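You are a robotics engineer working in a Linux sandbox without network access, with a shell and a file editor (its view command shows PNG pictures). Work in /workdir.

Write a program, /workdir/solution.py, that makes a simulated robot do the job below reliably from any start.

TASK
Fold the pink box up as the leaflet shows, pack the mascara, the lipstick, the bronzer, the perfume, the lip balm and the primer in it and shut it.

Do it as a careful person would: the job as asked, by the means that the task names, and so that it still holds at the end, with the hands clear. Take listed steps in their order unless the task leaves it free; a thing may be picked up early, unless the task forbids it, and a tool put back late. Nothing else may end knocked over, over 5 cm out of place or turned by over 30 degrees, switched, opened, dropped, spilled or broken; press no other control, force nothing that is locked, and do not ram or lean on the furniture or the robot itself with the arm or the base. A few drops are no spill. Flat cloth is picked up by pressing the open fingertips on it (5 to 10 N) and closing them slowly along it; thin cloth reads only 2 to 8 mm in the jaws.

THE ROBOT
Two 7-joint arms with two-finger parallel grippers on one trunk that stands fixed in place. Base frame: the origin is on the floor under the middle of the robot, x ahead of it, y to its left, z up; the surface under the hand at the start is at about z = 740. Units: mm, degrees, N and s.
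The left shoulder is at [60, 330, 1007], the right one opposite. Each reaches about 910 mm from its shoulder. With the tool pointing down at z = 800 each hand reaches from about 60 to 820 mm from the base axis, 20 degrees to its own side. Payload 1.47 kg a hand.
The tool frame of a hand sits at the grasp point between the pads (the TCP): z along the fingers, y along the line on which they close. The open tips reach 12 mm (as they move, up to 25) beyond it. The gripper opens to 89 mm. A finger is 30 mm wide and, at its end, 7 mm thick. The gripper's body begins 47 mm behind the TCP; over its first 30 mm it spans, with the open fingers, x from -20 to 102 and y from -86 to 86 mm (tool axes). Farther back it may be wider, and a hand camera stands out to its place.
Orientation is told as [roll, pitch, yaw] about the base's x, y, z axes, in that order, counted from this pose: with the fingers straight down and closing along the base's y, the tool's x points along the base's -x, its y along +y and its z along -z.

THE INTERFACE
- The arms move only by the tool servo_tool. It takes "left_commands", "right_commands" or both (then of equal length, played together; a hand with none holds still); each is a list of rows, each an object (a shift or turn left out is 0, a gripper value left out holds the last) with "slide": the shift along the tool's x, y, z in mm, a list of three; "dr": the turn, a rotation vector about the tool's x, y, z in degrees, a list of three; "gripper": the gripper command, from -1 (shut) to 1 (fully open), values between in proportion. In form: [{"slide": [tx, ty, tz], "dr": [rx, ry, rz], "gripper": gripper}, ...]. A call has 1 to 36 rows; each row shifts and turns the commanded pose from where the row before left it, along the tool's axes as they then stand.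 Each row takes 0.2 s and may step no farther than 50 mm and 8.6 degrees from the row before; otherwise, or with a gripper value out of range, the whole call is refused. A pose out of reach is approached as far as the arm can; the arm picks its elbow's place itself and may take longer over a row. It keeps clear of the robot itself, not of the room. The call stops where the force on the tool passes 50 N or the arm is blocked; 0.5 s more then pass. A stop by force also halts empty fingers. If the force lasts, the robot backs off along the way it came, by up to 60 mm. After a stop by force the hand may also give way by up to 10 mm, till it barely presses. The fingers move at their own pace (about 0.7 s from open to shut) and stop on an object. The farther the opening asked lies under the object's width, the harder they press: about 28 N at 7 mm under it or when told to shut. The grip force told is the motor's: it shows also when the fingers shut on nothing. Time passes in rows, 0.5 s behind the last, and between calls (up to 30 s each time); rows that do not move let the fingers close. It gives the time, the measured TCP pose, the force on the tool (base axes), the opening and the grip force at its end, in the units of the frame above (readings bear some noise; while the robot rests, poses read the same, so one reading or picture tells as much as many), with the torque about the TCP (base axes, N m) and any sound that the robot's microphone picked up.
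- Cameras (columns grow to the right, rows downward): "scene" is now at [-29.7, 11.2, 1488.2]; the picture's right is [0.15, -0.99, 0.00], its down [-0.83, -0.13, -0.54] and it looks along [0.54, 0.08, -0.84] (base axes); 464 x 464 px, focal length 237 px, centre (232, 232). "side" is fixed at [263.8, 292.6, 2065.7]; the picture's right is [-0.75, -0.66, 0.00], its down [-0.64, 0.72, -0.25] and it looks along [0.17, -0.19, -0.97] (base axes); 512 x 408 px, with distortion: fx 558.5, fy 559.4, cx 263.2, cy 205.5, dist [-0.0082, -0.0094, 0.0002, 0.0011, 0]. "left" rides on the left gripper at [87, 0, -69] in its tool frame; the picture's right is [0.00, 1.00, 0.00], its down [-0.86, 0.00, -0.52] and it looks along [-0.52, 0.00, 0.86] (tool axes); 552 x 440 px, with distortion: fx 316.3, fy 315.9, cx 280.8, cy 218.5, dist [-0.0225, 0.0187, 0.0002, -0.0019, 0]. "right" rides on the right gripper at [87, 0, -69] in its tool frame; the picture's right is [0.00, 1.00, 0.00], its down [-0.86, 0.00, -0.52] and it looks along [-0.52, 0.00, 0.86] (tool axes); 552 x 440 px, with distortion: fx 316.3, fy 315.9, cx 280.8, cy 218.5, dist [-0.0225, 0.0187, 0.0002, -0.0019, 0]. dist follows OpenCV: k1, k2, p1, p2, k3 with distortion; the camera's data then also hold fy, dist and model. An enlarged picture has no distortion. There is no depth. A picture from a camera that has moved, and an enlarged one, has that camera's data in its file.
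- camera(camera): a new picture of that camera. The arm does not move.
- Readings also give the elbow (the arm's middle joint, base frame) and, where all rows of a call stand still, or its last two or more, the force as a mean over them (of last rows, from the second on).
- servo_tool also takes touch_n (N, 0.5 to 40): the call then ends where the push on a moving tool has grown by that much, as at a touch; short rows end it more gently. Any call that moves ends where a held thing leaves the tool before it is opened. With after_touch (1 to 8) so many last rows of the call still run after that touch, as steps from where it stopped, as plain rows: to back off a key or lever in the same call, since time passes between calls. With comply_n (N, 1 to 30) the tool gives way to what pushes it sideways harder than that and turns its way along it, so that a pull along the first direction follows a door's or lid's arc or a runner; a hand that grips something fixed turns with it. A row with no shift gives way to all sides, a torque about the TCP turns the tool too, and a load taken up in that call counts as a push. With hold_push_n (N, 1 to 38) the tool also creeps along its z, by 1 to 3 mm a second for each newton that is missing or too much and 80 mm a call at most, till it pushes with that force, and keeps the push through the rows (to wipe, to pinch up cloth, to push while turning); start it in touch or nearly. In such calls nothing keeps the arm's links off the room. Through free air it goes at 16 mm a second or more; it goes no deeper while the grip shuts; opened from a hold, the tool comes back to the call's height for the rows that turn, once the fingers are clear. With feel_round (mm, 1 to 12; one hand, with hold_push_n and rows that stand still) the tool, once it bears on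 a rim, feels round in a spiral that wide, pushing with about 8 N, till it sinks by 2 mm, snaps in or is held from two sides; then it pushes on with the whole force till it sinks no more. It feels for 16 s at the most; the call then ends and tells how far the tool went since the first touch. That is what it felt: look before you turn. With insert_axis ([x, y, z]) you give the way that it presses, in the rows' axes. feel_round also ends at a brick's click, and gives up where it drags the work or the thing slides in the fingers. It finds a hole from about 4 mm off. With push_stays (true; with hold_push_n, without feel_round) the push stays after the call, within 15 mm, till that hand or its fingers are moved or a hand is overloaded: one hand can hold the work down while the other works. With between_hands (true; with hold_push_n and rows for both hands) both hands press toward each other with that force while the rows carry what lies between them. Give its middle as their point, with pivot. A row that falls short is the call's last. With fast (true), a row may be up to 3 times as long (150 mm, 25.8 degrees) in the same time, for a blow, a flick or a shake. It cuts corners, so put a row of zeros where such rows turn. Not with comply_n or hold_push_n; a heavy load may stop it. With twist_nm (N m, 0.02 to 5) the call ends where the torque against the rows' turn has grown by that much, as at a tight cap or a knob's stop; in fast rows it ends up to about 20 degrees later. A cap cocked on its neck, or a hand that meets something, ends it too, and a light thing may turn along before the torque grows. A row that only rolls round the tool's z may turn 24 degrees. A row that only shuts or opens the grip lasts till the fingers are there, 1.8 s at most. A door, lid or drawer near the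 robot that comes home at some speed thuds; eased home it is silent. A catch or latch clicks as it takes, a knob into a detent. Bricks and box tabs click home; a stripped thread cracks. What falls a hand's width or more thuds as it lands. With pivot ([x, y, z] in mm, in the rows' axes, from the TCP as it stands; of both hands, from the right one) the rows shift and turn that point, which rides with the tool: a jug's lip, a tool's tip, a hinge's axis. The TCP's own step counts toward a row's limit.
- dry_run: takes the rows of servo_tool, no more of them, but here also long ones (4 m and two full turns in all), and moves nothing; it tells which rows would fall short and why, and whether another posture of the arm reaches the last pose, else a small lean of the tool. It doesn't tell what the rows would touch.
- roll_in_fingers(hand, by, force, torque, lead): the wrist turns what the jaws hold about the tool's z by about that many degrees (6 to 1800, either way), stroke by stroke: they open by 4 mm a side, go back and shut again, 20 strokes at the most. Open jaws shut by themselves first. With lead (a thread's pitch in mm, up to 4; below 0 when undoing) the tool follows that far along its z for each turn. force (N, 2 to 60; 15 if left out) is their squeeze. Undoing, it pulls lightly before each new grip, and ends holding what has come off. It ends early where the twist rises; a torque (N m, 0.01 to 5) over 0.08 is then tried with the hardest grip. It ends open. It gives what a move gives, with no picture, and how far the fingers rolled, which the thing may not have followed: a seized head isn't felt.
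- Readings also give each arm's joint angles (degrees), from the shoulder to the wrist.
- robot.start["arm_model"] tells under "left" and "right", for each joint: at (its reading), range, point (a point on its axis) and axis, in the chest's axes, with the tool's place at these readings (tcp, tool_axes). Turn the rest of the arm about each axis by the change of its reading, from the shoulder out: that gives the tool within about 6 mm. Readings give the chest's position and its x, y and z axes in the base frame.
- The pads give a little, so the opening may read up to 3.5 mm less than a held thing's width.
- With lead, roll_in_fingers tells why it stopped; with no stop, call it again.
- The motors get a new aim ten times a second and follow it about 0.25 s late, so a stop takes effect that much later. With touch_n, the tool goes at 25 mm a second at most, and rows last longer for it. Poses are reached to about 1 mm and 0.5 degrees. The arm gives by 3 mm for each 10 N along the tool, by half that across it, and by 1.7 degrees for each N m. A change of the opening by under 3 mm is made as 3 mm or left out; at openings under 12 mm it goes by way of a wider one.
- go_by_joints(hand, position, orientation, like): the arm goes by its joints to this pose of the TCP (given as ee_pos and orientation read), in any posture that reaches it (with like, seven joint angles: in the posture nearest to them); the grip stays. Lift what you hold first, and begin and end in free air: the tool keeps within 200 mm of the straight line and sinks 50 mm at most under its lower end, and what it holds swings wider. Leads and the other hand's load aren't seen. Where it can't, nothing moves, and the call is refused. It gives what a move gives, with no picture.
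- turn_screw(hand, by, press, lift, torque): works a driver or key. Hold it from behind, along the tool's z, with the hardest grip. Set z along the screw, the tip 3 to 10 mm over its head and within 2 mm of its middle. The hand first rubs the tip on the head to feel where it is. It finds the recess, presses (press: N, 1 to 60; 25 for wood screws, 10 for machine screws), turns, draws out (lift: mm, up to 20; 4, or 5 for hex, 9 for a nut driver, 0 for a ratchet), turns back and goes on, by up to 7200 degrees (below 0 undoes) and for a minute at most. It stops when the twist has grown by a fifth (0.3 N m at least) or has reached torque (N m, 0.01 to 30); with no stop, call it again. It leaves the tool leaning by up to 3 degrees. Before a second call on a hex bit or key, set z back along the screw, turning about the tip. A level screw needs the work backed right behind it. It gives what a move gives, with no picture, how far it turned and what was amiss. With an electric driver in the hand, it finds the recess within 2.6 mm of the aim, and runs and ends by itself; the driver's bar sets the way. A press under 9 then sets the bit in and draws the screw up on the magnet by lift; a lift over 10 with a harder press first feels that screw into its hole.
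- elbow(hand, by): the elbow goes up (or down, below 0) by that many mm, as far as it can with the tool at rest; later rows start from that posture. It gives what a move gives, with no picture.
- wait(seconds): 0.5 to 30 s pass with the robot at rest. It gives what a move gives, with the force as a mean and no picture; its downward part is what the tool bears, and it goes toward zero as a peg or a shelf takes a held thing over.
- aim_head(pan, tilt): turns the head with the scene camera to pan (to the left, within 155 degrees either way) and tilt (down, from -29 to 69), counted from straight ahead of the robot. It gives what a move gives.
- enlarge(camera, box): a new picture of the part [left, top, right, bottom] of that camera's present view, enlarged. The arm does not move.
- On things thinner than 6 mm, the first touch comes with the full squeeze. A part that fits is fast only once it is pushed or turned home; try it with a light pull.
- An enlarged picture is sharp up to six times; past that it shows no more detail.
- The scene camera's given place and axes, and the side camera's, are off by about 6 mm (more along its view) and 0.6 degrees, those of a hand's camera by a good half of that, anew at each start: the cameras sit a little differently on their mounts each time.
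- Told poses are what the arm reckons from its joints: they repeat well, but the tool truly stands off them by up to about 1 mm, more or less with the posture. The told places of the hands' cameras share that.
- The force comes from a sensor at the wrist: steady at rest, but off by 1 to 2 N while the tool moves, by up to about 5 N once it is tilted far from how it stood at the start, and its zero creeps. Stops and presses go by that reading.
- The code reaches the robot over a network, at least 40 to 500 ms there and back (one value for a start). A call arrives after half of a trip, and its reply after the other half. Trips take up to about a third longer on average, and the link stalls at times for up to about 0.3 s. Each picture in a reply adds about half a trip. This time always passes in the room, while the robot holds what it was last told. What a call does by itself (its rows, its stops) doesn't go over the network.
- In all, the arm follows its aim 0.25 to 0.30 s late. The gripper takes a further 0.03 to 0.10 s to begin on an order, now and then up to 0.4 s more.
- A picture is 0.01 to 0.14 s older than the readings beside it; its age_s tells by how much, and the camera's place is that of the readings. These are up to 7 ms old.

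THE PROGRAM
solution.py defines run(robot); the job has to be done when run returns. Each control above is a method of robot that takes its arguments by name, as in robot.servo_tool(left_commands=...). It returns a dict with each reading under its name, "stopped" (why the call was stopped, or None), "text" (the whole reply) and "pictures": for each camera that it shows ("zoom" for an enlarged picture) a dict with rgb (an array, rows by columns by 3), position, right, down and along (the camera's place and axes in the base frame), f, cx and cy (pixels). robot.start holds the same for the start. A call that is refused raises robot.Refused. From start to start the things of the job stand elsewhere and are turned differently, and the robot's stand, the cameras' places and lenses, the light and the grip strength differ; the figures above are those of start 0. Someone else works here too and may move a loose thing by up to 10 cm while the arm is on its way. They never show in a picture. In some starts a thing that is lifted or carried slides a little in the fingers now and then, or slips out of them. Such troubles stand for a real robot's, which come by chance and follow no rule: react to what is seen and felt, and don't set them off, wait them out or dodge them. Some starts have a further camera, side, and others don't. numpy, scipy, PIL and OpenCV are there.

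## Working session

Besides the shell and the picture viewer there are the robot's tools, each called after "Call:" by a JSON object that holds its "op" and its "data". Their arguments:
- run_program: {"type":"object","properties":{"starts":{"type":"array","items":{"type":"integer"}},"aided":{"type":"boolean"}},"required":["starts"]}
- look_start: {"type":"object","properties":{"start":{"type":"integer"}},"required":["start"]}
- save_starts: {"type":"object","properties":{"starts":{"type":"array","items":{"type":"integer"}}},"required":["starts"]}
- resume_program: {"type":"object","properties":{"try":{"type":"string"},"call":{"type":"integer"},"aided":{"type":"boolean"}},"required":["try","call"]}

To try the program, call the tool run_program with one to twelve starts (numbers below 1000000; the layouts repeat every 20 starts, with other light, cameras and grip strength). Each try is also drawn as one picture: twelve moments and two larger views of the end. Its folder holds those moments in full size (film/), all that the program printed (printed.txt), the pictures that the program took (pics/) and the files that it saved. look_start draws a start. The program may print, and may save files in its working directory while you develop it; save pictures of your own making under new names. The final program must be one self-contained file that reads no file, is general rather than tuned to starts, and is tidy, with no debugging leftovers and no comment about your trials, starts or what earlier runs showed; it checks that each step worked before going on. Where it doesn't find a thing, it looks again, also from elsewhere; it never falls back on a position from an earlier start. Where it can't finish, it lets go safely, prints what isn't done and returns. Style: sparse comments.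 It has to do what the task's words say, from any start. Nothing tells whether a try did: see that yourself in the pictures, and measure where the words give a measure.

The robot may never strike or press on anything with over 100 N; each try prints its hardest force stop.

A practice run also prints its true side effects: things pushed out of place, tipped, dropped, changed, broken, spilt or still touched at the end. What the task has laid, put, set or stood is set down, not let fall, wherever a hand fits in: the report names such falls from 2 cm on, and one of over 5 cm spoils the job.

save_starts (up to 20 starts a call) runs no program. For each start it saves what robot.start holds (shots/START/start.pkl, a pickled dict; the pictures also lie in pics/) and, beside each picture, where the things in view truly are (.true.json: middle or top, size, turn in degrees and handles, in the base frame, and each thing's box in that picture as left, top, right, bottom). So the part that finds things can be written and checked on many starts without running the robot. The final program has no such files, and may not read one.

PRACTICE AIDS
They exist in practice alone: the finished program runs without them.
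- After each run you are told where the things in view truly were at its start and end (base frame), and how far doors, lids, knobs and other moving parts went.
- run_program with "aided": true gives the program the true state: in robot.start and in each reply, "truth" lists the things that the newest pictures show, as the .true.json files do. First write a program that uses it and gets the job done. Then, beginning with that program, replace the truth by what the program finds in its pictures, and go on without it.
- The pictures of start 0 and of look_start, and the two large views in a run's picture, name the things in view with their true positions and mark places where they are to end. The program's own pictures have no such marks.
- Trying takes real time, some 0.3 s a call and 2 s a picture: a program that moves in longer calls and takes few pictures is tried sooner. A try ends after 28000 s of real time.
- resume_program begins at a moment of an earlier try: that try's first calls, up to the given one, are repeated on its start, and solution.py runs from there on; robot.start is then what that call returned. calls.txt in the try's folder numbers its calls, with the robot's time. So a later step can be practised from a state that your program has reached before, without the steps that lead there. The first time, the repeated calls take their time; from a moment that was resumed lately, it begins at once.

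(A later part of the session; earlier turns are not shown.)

```bash
cd /workdir && ls dev tools && wc -l dev/*.py && cat dev/core.py dev/vision.py
```

```text
dev:
core.py
dbg.py
e1.py
e10.py
e11.py
e12.py
e13.py
e14.py
e15.py
e2.py
e3.py
e4.py
e5.py
e6.py
e7.py
e8.py
e9.py
fold.py
fold_old.txt
fold_x.py
lib0.py
main.py
things.py
vision.py

tools:
last.sh
mk.py
mk.sh
mont.py
ov.py
rect.py
res.sh
t1.py
t10.py
t11.py
t2.py
t3.py
t4.py
t5.py
t6.py
t7.py
t8.py
t9.py
top.py
vis.py
   214 dev/core.py
    61 dev/dbg.py
    11 dev/e1.py
    28 dev/e10.py
    13 dev/e11.py
    35 dev/e12.py
    23 dev/e13.py
    72 dev/e14.py
   106 dev/e15.py
    14 dev/e2.py
    26 dev/e3.py
    18 dev/e4.py
     7 dev/e5.py
     5 dev/e6.py
    17 dev/e7.py
    13 dev/e8.py
    42 dev/e9.py
   662 dev/fold.py
   507 dev/fold_x.py
    89 dev/lib0.py
    17 dev/main.py
    57 dev/things.py
   296 dev/vision.py
  2333 total
import re
from functools import partial

import numpy as np
import cv2
from scipy.spatial.transform import Rotation

TABLE = 740.0
CARD = 3.0
OPEN = 89.0
R_DOWN = np.diag([-1.0, 1.0, -1.0])
UP = np.array([0.0, 0.0, 1.0])


class Failed(Exception):
    pass


def vec(*a):
    return np.array(a, float)


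def sin(deg):
    return np.sin(np.radians(deg))


def cos(deg):
    return np.cos(np.radians(deg))


def norm(a):
    return float(np.linalg.norm(a))


def wrap(deg):
    return (deg + 180.0) % 360.0 - 180.0


def turn(rotvec):
    return Rotation.from_rotvec(rotvec, degrees=True).as_matrix()


def spin(deg):
    return turn([0.0, 0.0, deg])


def reach(width):
    """How far the fingertips stand beyond the TCP at this opening."""
    return np.sqrt(56.7 ** 2 - ((width - 17.0) / 2) ** 2) - 31.6


class Pose:
    """TCP position, unwrapped yaw, the lean of the hand's top (degrees along x, y) and the opening."""

    def __init__(self, p, yaw, lean=(0, 0), width=0.0):
        self.p, self.yaw, self.lean, self.width = np.array(p, float), float(yaw), np.array(lean[:2], float), float(width)

    @property
    def axes(self):
        return turn([-self.lean[1], self.lean[0], 0.0]) @ spin(self.yaw) @ R_DOWN

    def tip(self, side=0):
        return self.p + self.axes @ vec(0, side * self.width / 2, reach(self.width))

    def shifted(self, d):
        return Pose(self.p + d, self.yaw, self.lean, self.width)

    def opened(self, width):
        return Pose(self.p, self.yaw, self.lean, width)

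    def toward(self, other, t):
        return Pose(self.p + t * (other.p - self.p), self.yaw + t * (other.yaw - self.yaw),
                    self.lean + t * (other.lean - self.lean), other.width)


class Hand:
    def __init__(self, cell, name):
        self.cell, self.name = cell, name
        self.sign = 1 if name == "left" else -1
        self.shoulder = vec(60, 330 * self.sign)
        self.zero = np.zeros(3)
        self.aim = Pose((0, 0, 0), 0, width=OPEN)
        self.sync()

    def read(self, what):
        return self.cell.state[f"{self.name}_{what}"]

    @property
    def pose(self):
        p = np.array(self.read("ee_pos"), float)
        R = Rotation.from_euler("xyz", self.read("orientation"), degrees=True).as_matrix()
        top = R[:, 2]
        lean = top[:2] / max(norm(top[:2]), 1e-9) * np.degrees(np.arccos(np.clip(top[2], -1, 1)))
        flat = turn([-lean[1], lean[0], 0.0]).T @ R
        yaw = np.degrees(np.arctan2(flat[1, 0], flat[0, 0]))
        return Pose(p, self.aim.yaw + wrap(yaw - self.aim.yaw), lean, self.read("grip_width"))

    @property
    def force(self):
        return np.array(self.read("wrist_force"), float) - self.zero

    def tare(self):
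        self.zero = np.array(self.read("wrist_force"), float)

    def sync(self):
        self.aim = self.pose.opened(self.aim.width)

    def split(self, way, step):
        out, last = [], self.aim
        for goal in way:
            angle = abs(goal.yaw - last.yaw) + norm(goal.lean - last.lean)
            n = int(max(1, np.ceil(norm(goal.p - last.p) / step - 1e-6), np.ceil(angle / 8.4)))
            out += [last.toward(goal, (i + 1) / n) for i in range(n)]
            last = goal
        return out

    def rows(self, poses):
        out, last = [], self.aim
        for q in poses:
            R = last.axes
            out.append({"slide": (R.T @ (q.p - last.p)).tolist(),
                        "dr": Rotation.from_matrix(R.T @ q.axes).as_rotvec(degrees=True).tolist(),
                        "gripper": float(np.clip(q.width / 44.5 - 1, -1, 1))})
            last = q
        return out

    def move(self, *way, step=40.0, **options):
        return self.cell.play({self: self.split(way, step)}, **options)

    def shift(self, d, **options):
        return self.move(self.aim.shifted(d), **options)

    def press(self, d, force, most, first=0.0, stiffness=2.0):
        """Go along d, by the given way at most, till the steady push there is about the force."""
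        gone, step = 0.0, first
        while True:
            if step:
                self.shift(step * d, step=2.5)
                gone += step
            missing = force + self.force @ d
            if missing < 1.0:
                return True
            step = min(most - gone, 4.0, max(missing / stiffness, 2.0 if missing > force - 1.0 else 0.0))
            if step < 0.2:
                return False

    def keep_pressing(self, force):
        axis = self.aim.axes.T @ -UP
        self.cell.play({self: [self.aim] * 4}, hold_push_n=force, push_stays=True, insert_axis=axis.tolist(), comply_n=2)

    def unwind(self, p):
        """Go by the joints to a posture with the elbow out and the wrist in the middle of its turn."""
        like = (49, -9, -20, 117, -3, 72, 30) if self.sign > 0 else (20, -22, -2, 127, -1, 75, 18)
        self.cell.state = self.cell.robot.go_by_joints(hand=self.name, position=list(p), orientation=[0, 0, 180], like=list(like))
        self.aim.yaw = self.sign * 180.0
        self.sync()


class Cell:
    def __init__(self, robot):
        self.robot, self.state, self.clicks = robot, robot.start, 0
        self.left, self.right = Hand(self, "left"), Hand(self, "right")

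    def play(self, plan, carrying=False, **options):
        """Run the hands through their lists of poses; gives the reason of a stop, if any."""
        count, first = max(len(poses) for poses in plan.values()), 0
        while first < count:
            last = min(first + 36, count)
            part = {hand: (poses + [poses[-1]] * count)[first:last] for hand, poses in plan.items()}
            self.state = self.robot.servo_tool(**{f"{hand.name}_commands": hand.rows(poses) for hand, poses in part.items()}, **options)
            stopped, text = self.state["stopped"], self.state["text"]
            short = "out of reach" in text
            self.clicks += sum(line.count("click") for line in text.splitlines() if line.startswith("heard"))
            note(self)  #D
            for hand in (self.left, self.right):
                if hand in part:
                    hand.aim = part[hand][-1]
                if stopped or short or hand not in part or "hold_push_n" in options:
                    hand.sync()
            if short and not stopped:
                raise Failed("a pose is out of reach")
            if stopped and (carrying or "held thing" not in stopped):
                return stopped
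            if stopped:
                row = re.search(r"in row (\d+)", text)
                done = first + (int(row.group(1)) - 1 if row else last - first - 1)
                plan = {hand: hand.split(poses[min(done, len(poses) - 1):][:1], 10.0) + poses[done + 1:] for hand, poses in plan.items()}
                count, last = max(len(poses) for poses in plan.values()), 0
            first = last
        return None


class Frame:
    """The box's frame: u from its front to its lid, v to the left, z above the table."""

    def __init__(self, x, y, yaw):
        self.origin, self.yaw = vec(x, y, TABLE), float(yaw)

    def toward(self, other, t):
        return Frame(*(self.origin + t * (other.origin - self.origin))[:2], self.yaw + t * (other.yaw - self.yaw))

    def way(self, d):
        return spin(self.yaw) @ vec(*d, *[0] * (3 - len(d)))

    def world(self, q):
        return self.origin + self.way(q)

    def local(self, p):
        return spin(-self.yaw) @ (p - self.origin)

    def pose(self, q, yaw, width=0.0, side=0, lean=(0, 0)):
        """The pose with the end of one pad's inner face (side +-1), or the middle of both (0), at q."""
        pose = Pose((0, 0, 0), yaw + self.yaw, self.way(lean), width)
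        return pose.shifted(self.world(q) - pose.tip(side))


def both_sides(half):
    return half + [(u, -v) for u, v in reversed(half)]


def blank():
    """The panels of the flat blank: parent, a point of the crease, the way out from it, the outline."""
    panels = {
        "bottom": (None, None, None, both_sides([(-71.6, 101.5), (71.6, 101.5)])),
        "front": ("bottom", (-71.6, 0), (-1, 0), both_sides([(-114.7, 102), (-71.6, 102)])),
        "top": ("front", (-114.7, 0), (-1, 0), both_sides([(-121.5, 98.5), (-114.7, 98.5)])),
        "inner": ("top", (-121.5, 0), (-1, 0),
                  both_sides([(-160.7, 38), (-163.7, 41), (-163.7, 69), (-160.7, 72), (-160.7, 95), (-121.5, 97.5)])),
        "back": ("bottom", (71.6, 0), (1, 0), both_sides([(71.6, 100.5), (114.6, 100.5)])),
        "lid": ("back", (114.6, 0), (1, 0), both_sides([(114.6, 97.5), (248, 97.5)])),
        "flap": ("lid", (248, 0), (1, 0), both_sides([(248, 92), (281.5, 79.5)]))}
    for s, name in ((1, "left"), (-1, "right")):
        def mirrored(*points):
            return [(u, s * v) for u, v in points]
        side = f"{name} side"
        panels[side] = "bottom", (0, s * 101.5), (0, s), mirrored((-68.4, 101.5), (-68.4, 144.6), (68.4, 144.6), (68.4, 101.5))
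        panels[f"{name} front ear"] = side, (-68.4, 0), (-1, 0), mirrored(
            (-68.4, 103.5), (-122.4, 103.5), (-122.4, 132), (-105, 142.3), (-68.4, 142.3))
        panels[f"{name} back ear"] = side, (68.4, 0), (1, 0), mirrored(
            (68.4, 103.5), (68.4, 142.3), (99, 142.3), (117, 132), (117, 103.5))
        panels[f"{name} wing"] = "lid", (0, s * 97.5), (0, s), mirrored(
            (122, 97.5), (128, 110), (141, 122), (163, 131), (227, 131), (240, 97.5))
    return panels


PANELS = blank()
CREASES = list(PANELS)[1:]
CAMERAS = ("scene", "left", "right")
MOUNT, MOUNT_AXES = vec(87, 0, -69), np.column_stack([(0, 1, 0), (-0.857, 0, -0.515), (-0.515, 0, 0.857)])
PINK = 0.11
HUES = {"purple": (-104, 0.10), "red": (-6, 0.27), "gold": (43, 0.13), "yellow": (50, 0.24), "teal": (180, 0.135),
        "slate": (-143, 0.036)}


def unfold(shape):
    """Each panel's turn and shift into the base frame. A shape is x, y, yaw and the creases' angles."""
    placed = {"bottom": (spin(shape[2]), vec(shape[0], shape[1], TABLE + CARD / 2))}
    for name, angle in zip(CREASES, shape[3:]):
        parent, point, out, _ = PANELS[name]
        (R, t), fold, point = placed[parent], turn(angle * vec(out[1], -out[0], 0)), vec(*point, 0)
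        placed[name] = R @ fold, t + R @ (point - fold @ point)
    return placed


def faces(shape, eye):
    """The outline of each panel's face toward the eye."""
    for name, (R, t) in unfold(shape).items():
        lift = CARD / 2 * np.sign((eye - t) @ R[:, 2])
        yield name, np.array([(*p, lift) for p in PANELS[name][3]]), R, t


def ramp(x, none, full):
    return np.clip((x - none) / (full - none), 0, 1)


def paint(size, outlines):
    mask = np.zeros(size, np.uint8)
    for outline in outlines:
        cv2.fillPoly(mask, [np.round(np.clip(outline, -4000, 4000) * 16).astype(np.int32)], 1, shift=4)
    return mask


def sample(image, q):
    q = np.asarray(q, np.float32)
    flat = q.reshape(-1, q.shape[-2], 2)
    out = cv2.remap(image, flat[..., 0], flat[..., 1], cv2.INTER_LINEAR)
    return out.reshape(q.shape[:-1] + image.shape[2:])


def grid(low, high, pitch, z):
    x, y = np.meshgrid(np.arange(low[0], high[0], pitch), np.arange(low[1], high[1], pitch))
    return np.dstack([x, y, np.full(x.shape, z)])


class View:
    """A picture, with colours told as shares of the table's. The error is the mount's shift and turn."""

    def __init__(self, name, data, white=None, error=np.zeros(6)):
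        self.name, self.data, self.error = name, data, error
        self.axes = np.column_stack([data["right"], data["down"], data["along"]])
        rgb = cv2.GaussianBlur(np.asarray(data["rgb"], np.float32), (0, 0), 0.7)
        self.size = rgb.shape[:2]
        self.white = self.table_colour(rgb) if white is None else white
        self.rgb = rgb / self.white.astype(np.float32)
        self.light = self.rgb.mean(2)
        self.shares = (self.rgb + 0.01) / (3 * self.light[..., None] + 0.03)
        self.pink = np.clip((1 - 3 * self.shares[..., 1]) / PINK, -0.3, 1.2) * np.clip(self.light / 0.12 - 1, 0, 1)
        self.pink[(self.shares[..., 0] < self.shares[..., 2] - 0.02)] = 0

    @property
    def eye(self):
        return self.data["position"] + self.axes @ self.error[:3]

    def table_colour(self, rgb):
        q = self.project(grid((380, -350), (720, 480), 6, TABLE)).reshape(-1, 2)
        q = q[self.shows(q)]
        colours = sample(rgb, q) if len(q) > 50 else rgb.reshape(-1, 3) + 1
        colours = colours[colours[:, 1] > 0.6 * np.percentile(colours[:, 1], 90)]
        green = colours[:, 1] / colours.sum(1)
        return np.median(colours[green >= np.median(green)], 0)

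    def likeness(self, colour):
        r, g, b = np.moveaxis(self.shares, 2, 0)
        strength, shade = np.linalg.norm(self.shares - 1 / 3, axis=2), self.light / np.percentile(self.light, 75)
        if colour == "white":
            return ramp(shade, 0.8, 1.12) * ramp(strength, 0.045, 0.028)
        if colour == "black":
            return ramp(shade, 0.56, 0.4) * ramp(strength, 0.07, 0.045)
        hue, usual = HUES[colour]
        off = wrap(np.degrees(np.arctan2(np.sqrt(3) * (g - b), 2 * r - g - b)) - hue)
        return ramp(abs(off), 18 + 1 / usual, 8 + 0.6 / usual) * ramp(strength / usual, 0.4, 0.7)

    def fingers(self):
        """Where a hand's camera sees its own fingers."""
        if "opening" not in self.data:
            return np.zeros(self.size, bool)
        half, end, hulls = self.data["opening"] / 2, reach(self.data["opening"]), []
        for part in (((half, 0), (half + 7, 0), (half, 38), (half + 12, 36)), ((half + 2, 32), (half + 14, 32), (4, 72), (half + 26, 58))):
            for s in (1, -1):
                points = np.array([(x, s * y, end - back) for x in (-15.5, 15.5) for y, back in part])
                q = self.project(self.data["position"] + (points - MOUNT) @ MOUNT_AXES @ self.axes.T)
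                hulls.append(cv2.convexHull(np.float32(q))[:, 0])
        return cv2.dilate(paint(self.size, hulls), np.ones((3, 3), np.uint8)) > 0

    def depth(self, points):
        return (points - self.eye) @ self.axes[:, 2]

    def project(self, points, error=None):
        error, data = self.error if error is None else error, self.data
        d = ((points - data["position"]) @ self.axes - error[:3]) @ turn(error[3:])
        z = np.maximum(d[..., 2], 5.0)
        x, y = d[..., 0] / z, d[..., 1] / z
        if "dist" in data:
            k1, k2, p1, p2, k3 = data["dist"]
            r2 = np.minimum(x * x + y * y, 1.5)
            swell = 1 + r2 * (k1 + r2 * (k2 + r2 * k3))
            a, b = np.clip(x, -1.2, 1.2), np.clip(y, -1.2, 1.2)
            x, y = x * swell + 2 * p1 * a * b + p2 * (r2 + 2 * a * a), y * swell + p1 * (r2 + 2 * b * b) + 2 * p2 * a * b
        return np.stack([data["cx"] + data["f"] * x, data["cy"] + data.get("fy", data["f"]) * y], -1) - 0.5 * ("dist" not in data)

    def shows(self, q, margin=2):
        return (q > margin).all(-1) & (q[..., 0] < self.size[1] - 1 - margin) & (q[..., 1] < self.size[0] - 1 - margin)

    def silhouette(self, shape):
        outlines = []
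        for _, outline, R, t in faces(shape, self.eye):
            ring = outline @ R.T + t
            ring = (ring[:, None] + np.linspace(0, 1, 6, endpoint=False)[:, None] * (np.roll(ring, -1, 0) - ring)[:, None])
            outlines.append(self.project(ring.reshape(-1, 3)))
        return paint(self.size, outlines)

    def stray(self, shape):
        """The area of pink, in square mm, that shows where the flat blank would lie but the shape does not."""
        scale = self.depth(vec(*shape[:2], TABLE)) / self.data["f"]
        if scale < 0.1:
            return 0.0
        rim = cv2.distanceTransform(1 - self.silhouette(shape), cv2.DIST_L2, 3) * scale
        beside = (rim > 7) & (self.silhouette(np.pad(shape[:3], (0, len(CREASES)))) > 0)
        return float((beside & (self.pink > 0.7)).sum() * scale ** 2)

    def edges(self, shape, within):
        """Points on the box's silhouette, and the pink edges found across it within so many mm."""
        mask, names, local, world, along = self.silhouette(shape).astype(np.float32), [], [], [], []
        for name, outline, R, t in faces(shape, self.eye):
            for a, b in zip(outline, np.roll(outline, -1, 0)):
                n = int(norm(b - a) // 6)
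                for point in a + (np.arange(n)[:, None] + 0.5) / max(n, 1) * (b - a):
                    names.append(name), local.append(point), world.append(R @ point + t), along.append(R @ (b - a) / norm(b - a))
        names, local, world = np.array(names), np.array(local), np.array(world)
        q, depth = self.project(world), self.depth(world)
        tangent = self.project(world + along) - q
        tangent /= np.linalg.norm(tangent, axis=1, keepdims=True) + 1e-9
        normal, scale = tangent[:, ::-1] * (1, -1), np.maximum(depth, 1) / self.data["f"]
        width = np.clip(2.5 / scale, 2.5, 8)[:, None]
        filled = sample(mask, q + width * normal) - sample(mask, q - width * normal)
        normal *= -np.sign(filled)[:, None]
        keep = (abs(filled) > 0.9) & self.shows(q, 6) & (depth > 40)
        if not keep.any():
            return None
        names, local, q, tangent, normal, scale, width = (x[keep] for x in (names, local, q, tangent, normal, scale, width))
        stride = width / 4
        n = int(min(80, np.ceil((within / scale[:, None] / stride).max()))) + 5
        offset = np.arange(-n, n + 1) * stride
        line = q[:, None] + offset[..., None] * normal[:, None]
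        pink = np.mean([sample(self.pink, line + k * (0.7 * width * tangent)[:, None]) for k in (-1, 0, 1)], 0)
        total = np.cumsum(np.minimum(pink, 1), 1)
        at = np.arange(5, 2 * n - 4)
        inside, outside = (total[:, at - 1] - total[:, at - 5]) / 4, (total[:, at + 4] - total[:, at]) / 4
        way = offset[:, at] * scale[:, None]
        score = (inside - outside) * (1 - 0.3 * abs(way) / within) * (abs(way) <= within) * self.shows(line[:, at], 4)
        rows, best = np.arange(len(q)), score.argmax(1)
        span = at[best][:, None] + np.arange(-4, 5)
        around = pink[rows[:, None], span]
        high, low = around[:, :2].mean(1), around[:, -2:].mean(1)
        around = around * sample(self.light, line[rows[:, None], span])
        around -= around[:, -2:].mean(1, keepdims=True)
        part = np.clip(around / np.maximum(around[:, :2].mean(1, keepdims=True), 0.02), 0, 1).sum(1) - 4.5
        found = q + (offset[rows, at[best]] + part * stride[:, 0])[:, None] * normal
        lit = sample(self.light, found + 1.3 * width * normal) > 0.5 * sample(self.light, found - 1.3 * width * normal)
        good = (score[rows, best] > 0.35) & (high - low > 0.55) & (low < 0.4) & lit
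        return [x[good] for x in (names, local, found, normal, scale)] if good.any() else None

    def misses(self, edges, placed, error):
        names, local, found, normal, scale = edges
        world = np.empty_like(local)
        for name in set(names):
            R, t = placed[name]
            world[names == name] = local[names == name] @ R.T + t
        return ((self.project(world, error) - found) * normal).sum(1) * scale


class Eyes:
    """Fits the box to the pictures, and learns on the way how the cameras sit on their mounts."""

    def __init__(self, cell):
        self.cell, self.robot, self.white = cell, cell.robot, {}
        self.errors = np.zeros(18)
        self.certainty = np.diag(1 / vec(5, 5, 8, *[0.5] * 3, *[2.5, 2.5, 4.5, 0.3, 0.3, 0.3] * 2) ** 2)
        self.first = [self.view(name, self.robot.start["pictures"].get(name)) for name in CAMERAS]

    def view(self, name, data=None):
        data = dict(data or self.robot.camera(camera=name)["pictures"][name])
        if name != "scene":
            data["opening"] = self.cell.state[f"{name}_grip_width"]
        view = View(name, data, self.white.get(name), self.errors.reshape(3, 6)[CAMERAS.index(name)])
        self.white[name] = view.white
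        return view

    def zoom(self, points):
        q = self.first[0].project(np.array(points))
        middle, half = (q.min(0) + q.max(0)) / 2, np.clip(np.ptp(q, axis=0).max() / 2, 39, 200)
        middle = np.clip(middle, half, np.array(self.first[0].size[::-1]) - half)
        box = [int(x) for x in (*(middle - half), *(middle + half))]
        return self.view("scene", self.robot.enlarge(camera="scene", box=box)["pictures"]["zoom"])

    def search(self, views, shape, far, yaws):
        """The place within so many mm at which the box covers the most pink."""
        pitch, size = 4.0, 330.0
        plane = grid(shape[:2] - size - far, shape[:2] + size + far, pitch, TABLE + CARD)
        maps = []
        for view in views:
            q = view.project(plane)
            maps.append((np.minimum(sample(view.pink, q), 1) - 0.3) * view.shows(q) * (view.depth(plane) > 40))
        best, n = (-np.inf, shape), int(2 * size / pitch)
        for yaw in yaws:
            turned, score = vec(*shape[:2], yaw, *shape[3:]), 0
            for view, seen in zip(views, maps):
                rings = [outline @ R.T + t - view.eye for _, outline, R, t in faces(turned, view.eye)]
                rings = [view.eye + ring * (TABLE + CARD - view.eye[2]) / np.minimum(ring[:, 2:], -20) for ring in rings]
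                mask = paint((n, n), [(ring[:, :2] - shape[:2] + size) / pitch for ring in rings])
                score = score + cv2.matchTemplate(seen.astype(np.float32), mask.astype(np.float32), cv2.TM_CCORR)
            _, top, _, place = cv2.minMaxLoc(score)
            if top > best[0]:
                best = top, vec(*(shape[:2] - far + pitch * np.array(place)), *turned[2:])
        return best[1]

    def fit(self, views, shape, play, learn=False):
        """Gives the merit of the fit, mainly the length of edge that agrees, and the shape that fits the pink edges."""
        k = len(shape)
        prior = np.zeros((k + 18, k + 18))
        prior[:k, :k], prior[k:, k:] = np.diag(1 / vec(30, 30, 10, *play) ** 2), self.certainty
        start = np.concatenate([shape, self.errors])
        x = start.copy()
        for limit in (16, 10, 6, 4, 3):
            seen = []
            for view in views:
                first = k + 6 * CAMERAS.index(view.name)
                view.error = x[first:first + 6].copy()
                edges = view.edges(x[:k], limit)
                if edges:
                    seen.append((view, edges, first))
            if not seen:
                return -np.inf, shape

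            def misses(x):
                placed = unfold(x[:k])
                return np.concatenate([view.misses(edges, placed, x[first:first + 6]) for view, edges, first in seen])
            miss = misses(x)
            slope = np.column_stack([(misses(x + 0.05 * e) - miss) / 0.05 for e in np.eye(len(x))])
            noise = np.concatenate([np.hypot(1.5, edges[4]) for _, edges, _ in seen])
            step = np.zeros(len(x))
            for tight in (0.5, 0.35, 0.25, 0.25):
                weight = 1 / noise ** 2 / (1 + ((miss + slope @ step) / (tight * limit + 0.4)) ** 2) ** 2
                curve = prior + slope.T @ (weight[:, None] * slope)
                step = np.linalg.solve(curve, prior @ (start - x) - slope.T @ (weight * miss))
            x += step
        if learn:
            spread = np.linalg.inv(curve)[k:, k:] + np.diag(vec(*[0.3, 0.3, 0.3, 0.02, 0.02, 0.02] * 3) ** 2)
            self.errors, self.certainty = x[k:], np.linalg.inv(spread)
        return 6.0 * (abs(miss + slope @ step) < 1.5).sum() - sum(view.stray(x[:k]) for view in views) / 4, x[:k]
```

```bash
cd /workdir && cat dev/things.py dev/main.py dev/dbg.py tools/mk.py
```

```text
UNSEEN = 0.3


class Thing:
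    """A block or a disc, told by colours that reach so far down from its top."""

    def __init__(self, name, size, colours, down=None, slot=None, disc=False):
        self.name, self.colours, self.slot, self.disc = name, colours, slot, disc
        self.length, self.width, self.height = size
        self.down, self.at = down or self.height, None
        self.along, self.across = (self.length, self.width) if self.length > 50 else (self.width, self.length)

    def outline(self, yaw):
        if self.disc:
            return self.length / 2 * np.array([(cos(a), sin(a)) for a in range(0, 360, 12)])
        return np.array(both_sides([(-self.length, self.width), (self.length, self.width)])) / 2 @ spin(yaw)[:2, :2].T

    def stencil(self, yaw, eye, pitch):
        """What counts for and against the thing on the plane of its top, as seen from the eye."""
        n = int((np.hypot(self.length, self.width) / 2 + self.down * norm(eye[:2]) / eye[2] + 10) / pitch)
        top = self.outline(yaw)
        foot = top + (eye[:2] - top) * self.down / (eye[2] + self.down)
        mask = paint((2 * n + 1,) * 2, [cv2.convexHull(np.float32(np.vstack([top, foot]) / pitch + n))[:, 0]])
        ring = (cv2.distanceTransform(1 - mask, cv2.DIST_L2, 3) <= 6 / pitch) & (mask == 0)
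        return cv2.GaussianBlur(np.float32(mask / mask.sum() - ring / ring.sum()), (0, 0), 1 / pitch)

    def match(self, view, likeness, near, level, far, yaws, pitch):
        z, steps, yaws = TABLE + level + self.height, int(far / pitch), [0] if self.disc else yaws
        stencils = [self.stencil(yaw, view.eye - (*near[:2], z), pitch) for yaw in yaws]
        half = (steps + len(stencils[0]) // 2) * pitch
        plane = grid(near[:2] - half, near[:2] + half + pitch / 2, pitch, z)
        q = view.project(plane)
        seen = np.float32(np.where(view.shows(q) & (view.depth(plane) > 40), sample(likeness, q), UNSEEN))
        scores = np.array([cv2.matchTemplate(seen, stencil, cv2.TM_CCORR) for stencil in stencils])
        k, row, column = np.unravel_index(scores.argmax(), scores.shape)
        return scores.max(), vec(*(near[:2] + pitch * (vec(column, row) - steps)), yaws[k])

    def find(self, view, near, level, far):
        """How well the best place within so many mm looks like the thing, and its x, y and yaw."""
        likeness = np.float32(np.where(view.fingers(), UNSEEN, np.max([view.likeness(colour) for colour in self.colours], 0)))
        rough, yaws = max(2.0, self.width / 40), range(0, 180, 10 if self.length < 150 else 4)
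        _, at = self.match(view, likeness, near, level, far, yaws, rough)
        _, at = self.match(view, likeness, at, level, 8 * rough, yaws, rough / 2)
        return self.match(view, likeness, at, level, 2 * rough, at[2] + np.arange(-8, 9, 2), rough / 4)


def things():
    board = Thing("board", (250, 200, 8), ["slate"])
    return board, [
        Thing("mascara", (96, 19, 19), ["purple"], slot=(36, 40)),
        Thing("lipstick", (72, 20, 20), ["red", "gold"], slot=(36, -50)),
        Thing("bronzer", (48, 48, 18), ["black", "gold"], slot=(-18, -64), disc=True),
        Thing("perfume", (42, 34, 26), ["teal"], slot=(-18, -15)),
        Thing("lip balm", (36, 36, 20), ["yellow"], down=7, slot=(-18, 28), disc=True),
        Thing("primer", (34, 34, 24), ["white"], down=8, slot=(-18, 71), disc=True)]


def run(robot):
    robot = Proxy(robot)  #D
    job = Job(robot)
    steps = job.steps()
    if STATE: restore(job, STATE)  #D
    for i, (_, step) in enumerate(steps):
        if STATE and i < STATE['step']: continue  #D
        save(job, i); log('STEP', i, _, 'n=%d t=%.0f' % (robot.n, job.cell.state['clock']))  #D
        if i > LAST: return  #D
        trouble = job.attempt(step)
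        if trouble:
            job.attempt(job.withdraw, 1)
            print(f"Not done, as {trouble}: {', '.join(what for what, _ in steps[i:])}.")
            return
    print("The box is folded, packed and shut.")

np.set_printoptions(suppress=True, precision=1, linewidth=250)
def log(*a):
    with open('log.txt', 'a') as f: print(*a, file=f)
class Proxy:
    def __init__(s, robot, n=0): s.r, s.n, s.start, s.Refused, s.truth, s.pic = robot, n, robot.start, robot.Refused, {}, 0
    def __getattr__(s, name):
        def call(**k):
            s.n += 1
            r = getattr(s.r, name)(**k)
            if name in ('camera', 'enlarge'):
                for t in r.get('truth', []): s.truth[t['name']] = t
            else: s.truth = {}
            return r
        return call
def note(cell):
    t = cell.state['text']
    extra = [l for l in t.split('\n') if not l.startswith(('clock', 'left_', 'right_', 'chest', 'head', 'stops so', 'left joints', 'right joints')) and 'changed by as much as was asked' not in l]
    if extra: log('   #', ' | '.join(e[:130] for e in extra))
NAMES = {'front wall': 'front', 'wall top': 'top', 'inner wall': 'inner', 'back wall': 'back', 'lid flap': 'flap', 'left lid wing': 'left wing', 'right lid wing': 'right wing'}
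def short(n): return ''.join({'left': 'L', 'right': 'R', 'front': 'f', 'back': 'b'}.get(w, w) if ' ' in n else w for w in n.split())
def true_angles(T): return {NAMES.get(n[9:], n[9:]): t['now'] for n, t in T.items() if 'now' in t}
def true_box(T):
    t = T.get('pink box')
    if not t: return None
    yaw = t['yaw'] + 90
    for n in ('pink box front wall', 'pink box back wall'):
        if n in T:
            a = np.array(T[n]['axis']); a = a * np.sign(a[1]); yaw = (yaw + 2 * np.degrees(np.arctan2(-a[0], a[1]))) / 3; break
    return vec(*t['centre'][:2], yaw)
def peek(job, tag, cam):
    if not PEEK: return
    robot = job.cell.robot; robot.camera(camera=cam)
    log('    SEE', tag, 'n=%d' % robot.n, ' '.join('%s=%.0f' % (short(n), a) for n, a in true_angles(robot.truth).items() if abs(a - job.expected[n][0]) > 2.5), true_box(robot.truth))
def show(job, hand, tag='', side=0):
    log('   ', tag, hand.name[0], job.box.local(hand.pose.tip(side)), 'F', spin(-job.box.yaw) @ hand.force, 'w', hand.read('grip_width'))
def judge(job, views, fitted, agreed):
    robot = job.cell.robot; T = robot.truth; b = true_box(T); A = true_angles(T)
    ang = ' '.join('%s=%.0f/%s' % (short(n), a, '%.0f' % A[n] if n in A else '?') for n, a in zip(CREASES, fitted[3:]) if abs(a - job.expected[n][0]) > 3 or abs(A.get(n, a) - a) > 3)
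    bad = b is not None and (norm(b[:2] - fitted[:2]) > 4 or abs(b[2] - fitted[2]) > 2)
    log('  LOOK' + (' BAD' if bad else ''), 'n=%d' % robot.n, fitted[:3], 'moved', fitted[:3] - job.shape[:3], 'err', None if b is None else fitted[:3] - b, 'L%.0f' % agreed, 'stray', [int(v.stray(fitted)) for v in views], ang)
    import pickle
    with open('looks.pkl', 'ab') as f: pickle.dump(dict(n=robot.n, shape=job.shape, play=[p for _, p in job.expected.values()], fitted=fitted, box=b, angles=A, errors=job.eyes.errors, certainty=job.eyes.certainty, white=dict(job.eyes.white), eyes=[v.data['position'] for v in views]), f)
    if bad and RESCUE: fitted = vec(*b, *fitted[3:])
    return fitted
def told(job, item, score, at, tag):
    t = job.cell.robot.truth.get(item.name)
    log('   ', item.name, tag, '%.2f' % score, at, 'err', t and vec(*(at[:2] - t['centre'][:2]), 0 if item.disc else wrap(2 * (at[2] - t['yaw'])) / 2))
def save(job, i):
    import pickle
    P = lambda p: (p.p, p.yaw, p.lean, p.width)
    s = dict(step=i, n=job.cell.robot.n, box=job.box and (*job.box.origin[:2], job.box.yaw), nearest=job.nearest, home=job.home and (*job.home.origin[:2], job.home.yaw), clicks=job.cell.clicks, packed=[t.name for t in job.packed], expected=job.expected, seen=job.seen,
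             held=job.held and (job.held[0].sign, *job.held[1:]), aims=[P(h.aim) for h in job.hands.values()], zeros=[h.zero for h in job.hands.values()],
             at=[t.at for t in [job.board] + job.items], errors=job.eyes.errors, certainty=job.eyes.certainty, white=job.eyes.white)
    with open('state%02d.pkl' % i, 'wb') as f: pickle.dump(s, f)
def restore(job, s):
    job.cell.robot.n += s['n']; job.home = Frame(*s['home']) if s.get('home') else Frame(*s['box']); job.cell.clicks = s.get('clicks', 0); job.packed = [t for t in job.items if t.name in s.get('packed', [])]; job.box = Frame(*s['box']); job.nearest = s['nearest']; job.expected = s['expected']; job.seen = s['seen']
    for h, a, z in zip(job.hands.values(), s['aims'], s['zeros']): h.aim, h.zero = Pose(*a), z
    if s['held']: job.holder = job.hands[s['held'][0]]; job.held = (job.holder, *s['held'][1:]); job.anchor = job.holder.pose
    for t, a in zip([job.board] + job.items, s['at']): t.at = a
    job.eyes.errors, job.eyes.certainty, job.eyes.white = s['errors'], s['certainty'], s['white']
#!/usr/bin/env python3
"""mk.py [final] [state=path] [last=N] [peek=0] [rescue=0]"""
import sys, re, base64, py_compile
o=dict(a.split('=') if '=' in a else (a,'1') for a in sys.argv[1:])
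rd=lambda n: open(f'/workdir/dev/{o.get(n,n)}.py').read()
if 'final' in o:
    s=''.join(rd(n) for n in ('core','vision','things','fold','main'))
    s=''.join(l for l in s.splitlines(True) if not l.rstrip().endswith('#D'))
else:
    st='None'
    if 'state' in o: st="__import__('pickle').loads(__import__('base64').b64decode(%r))"%base64.b64encode(open(o['state'],'rb').read())
    s=rd('core')+f"\nSTATE={st}\nLAST={o.get('last',99)}\nPEEK={o.get('peek',1)}\nRESCUE={o.get('rescue',1)}\n"+''.join(rd(n) for n in ('dbg','vision','things','fold','main'))
open('/workdir/solution.py','w').write(s); py_compile.compile('/workdir/solution.py',doraise=True)
```

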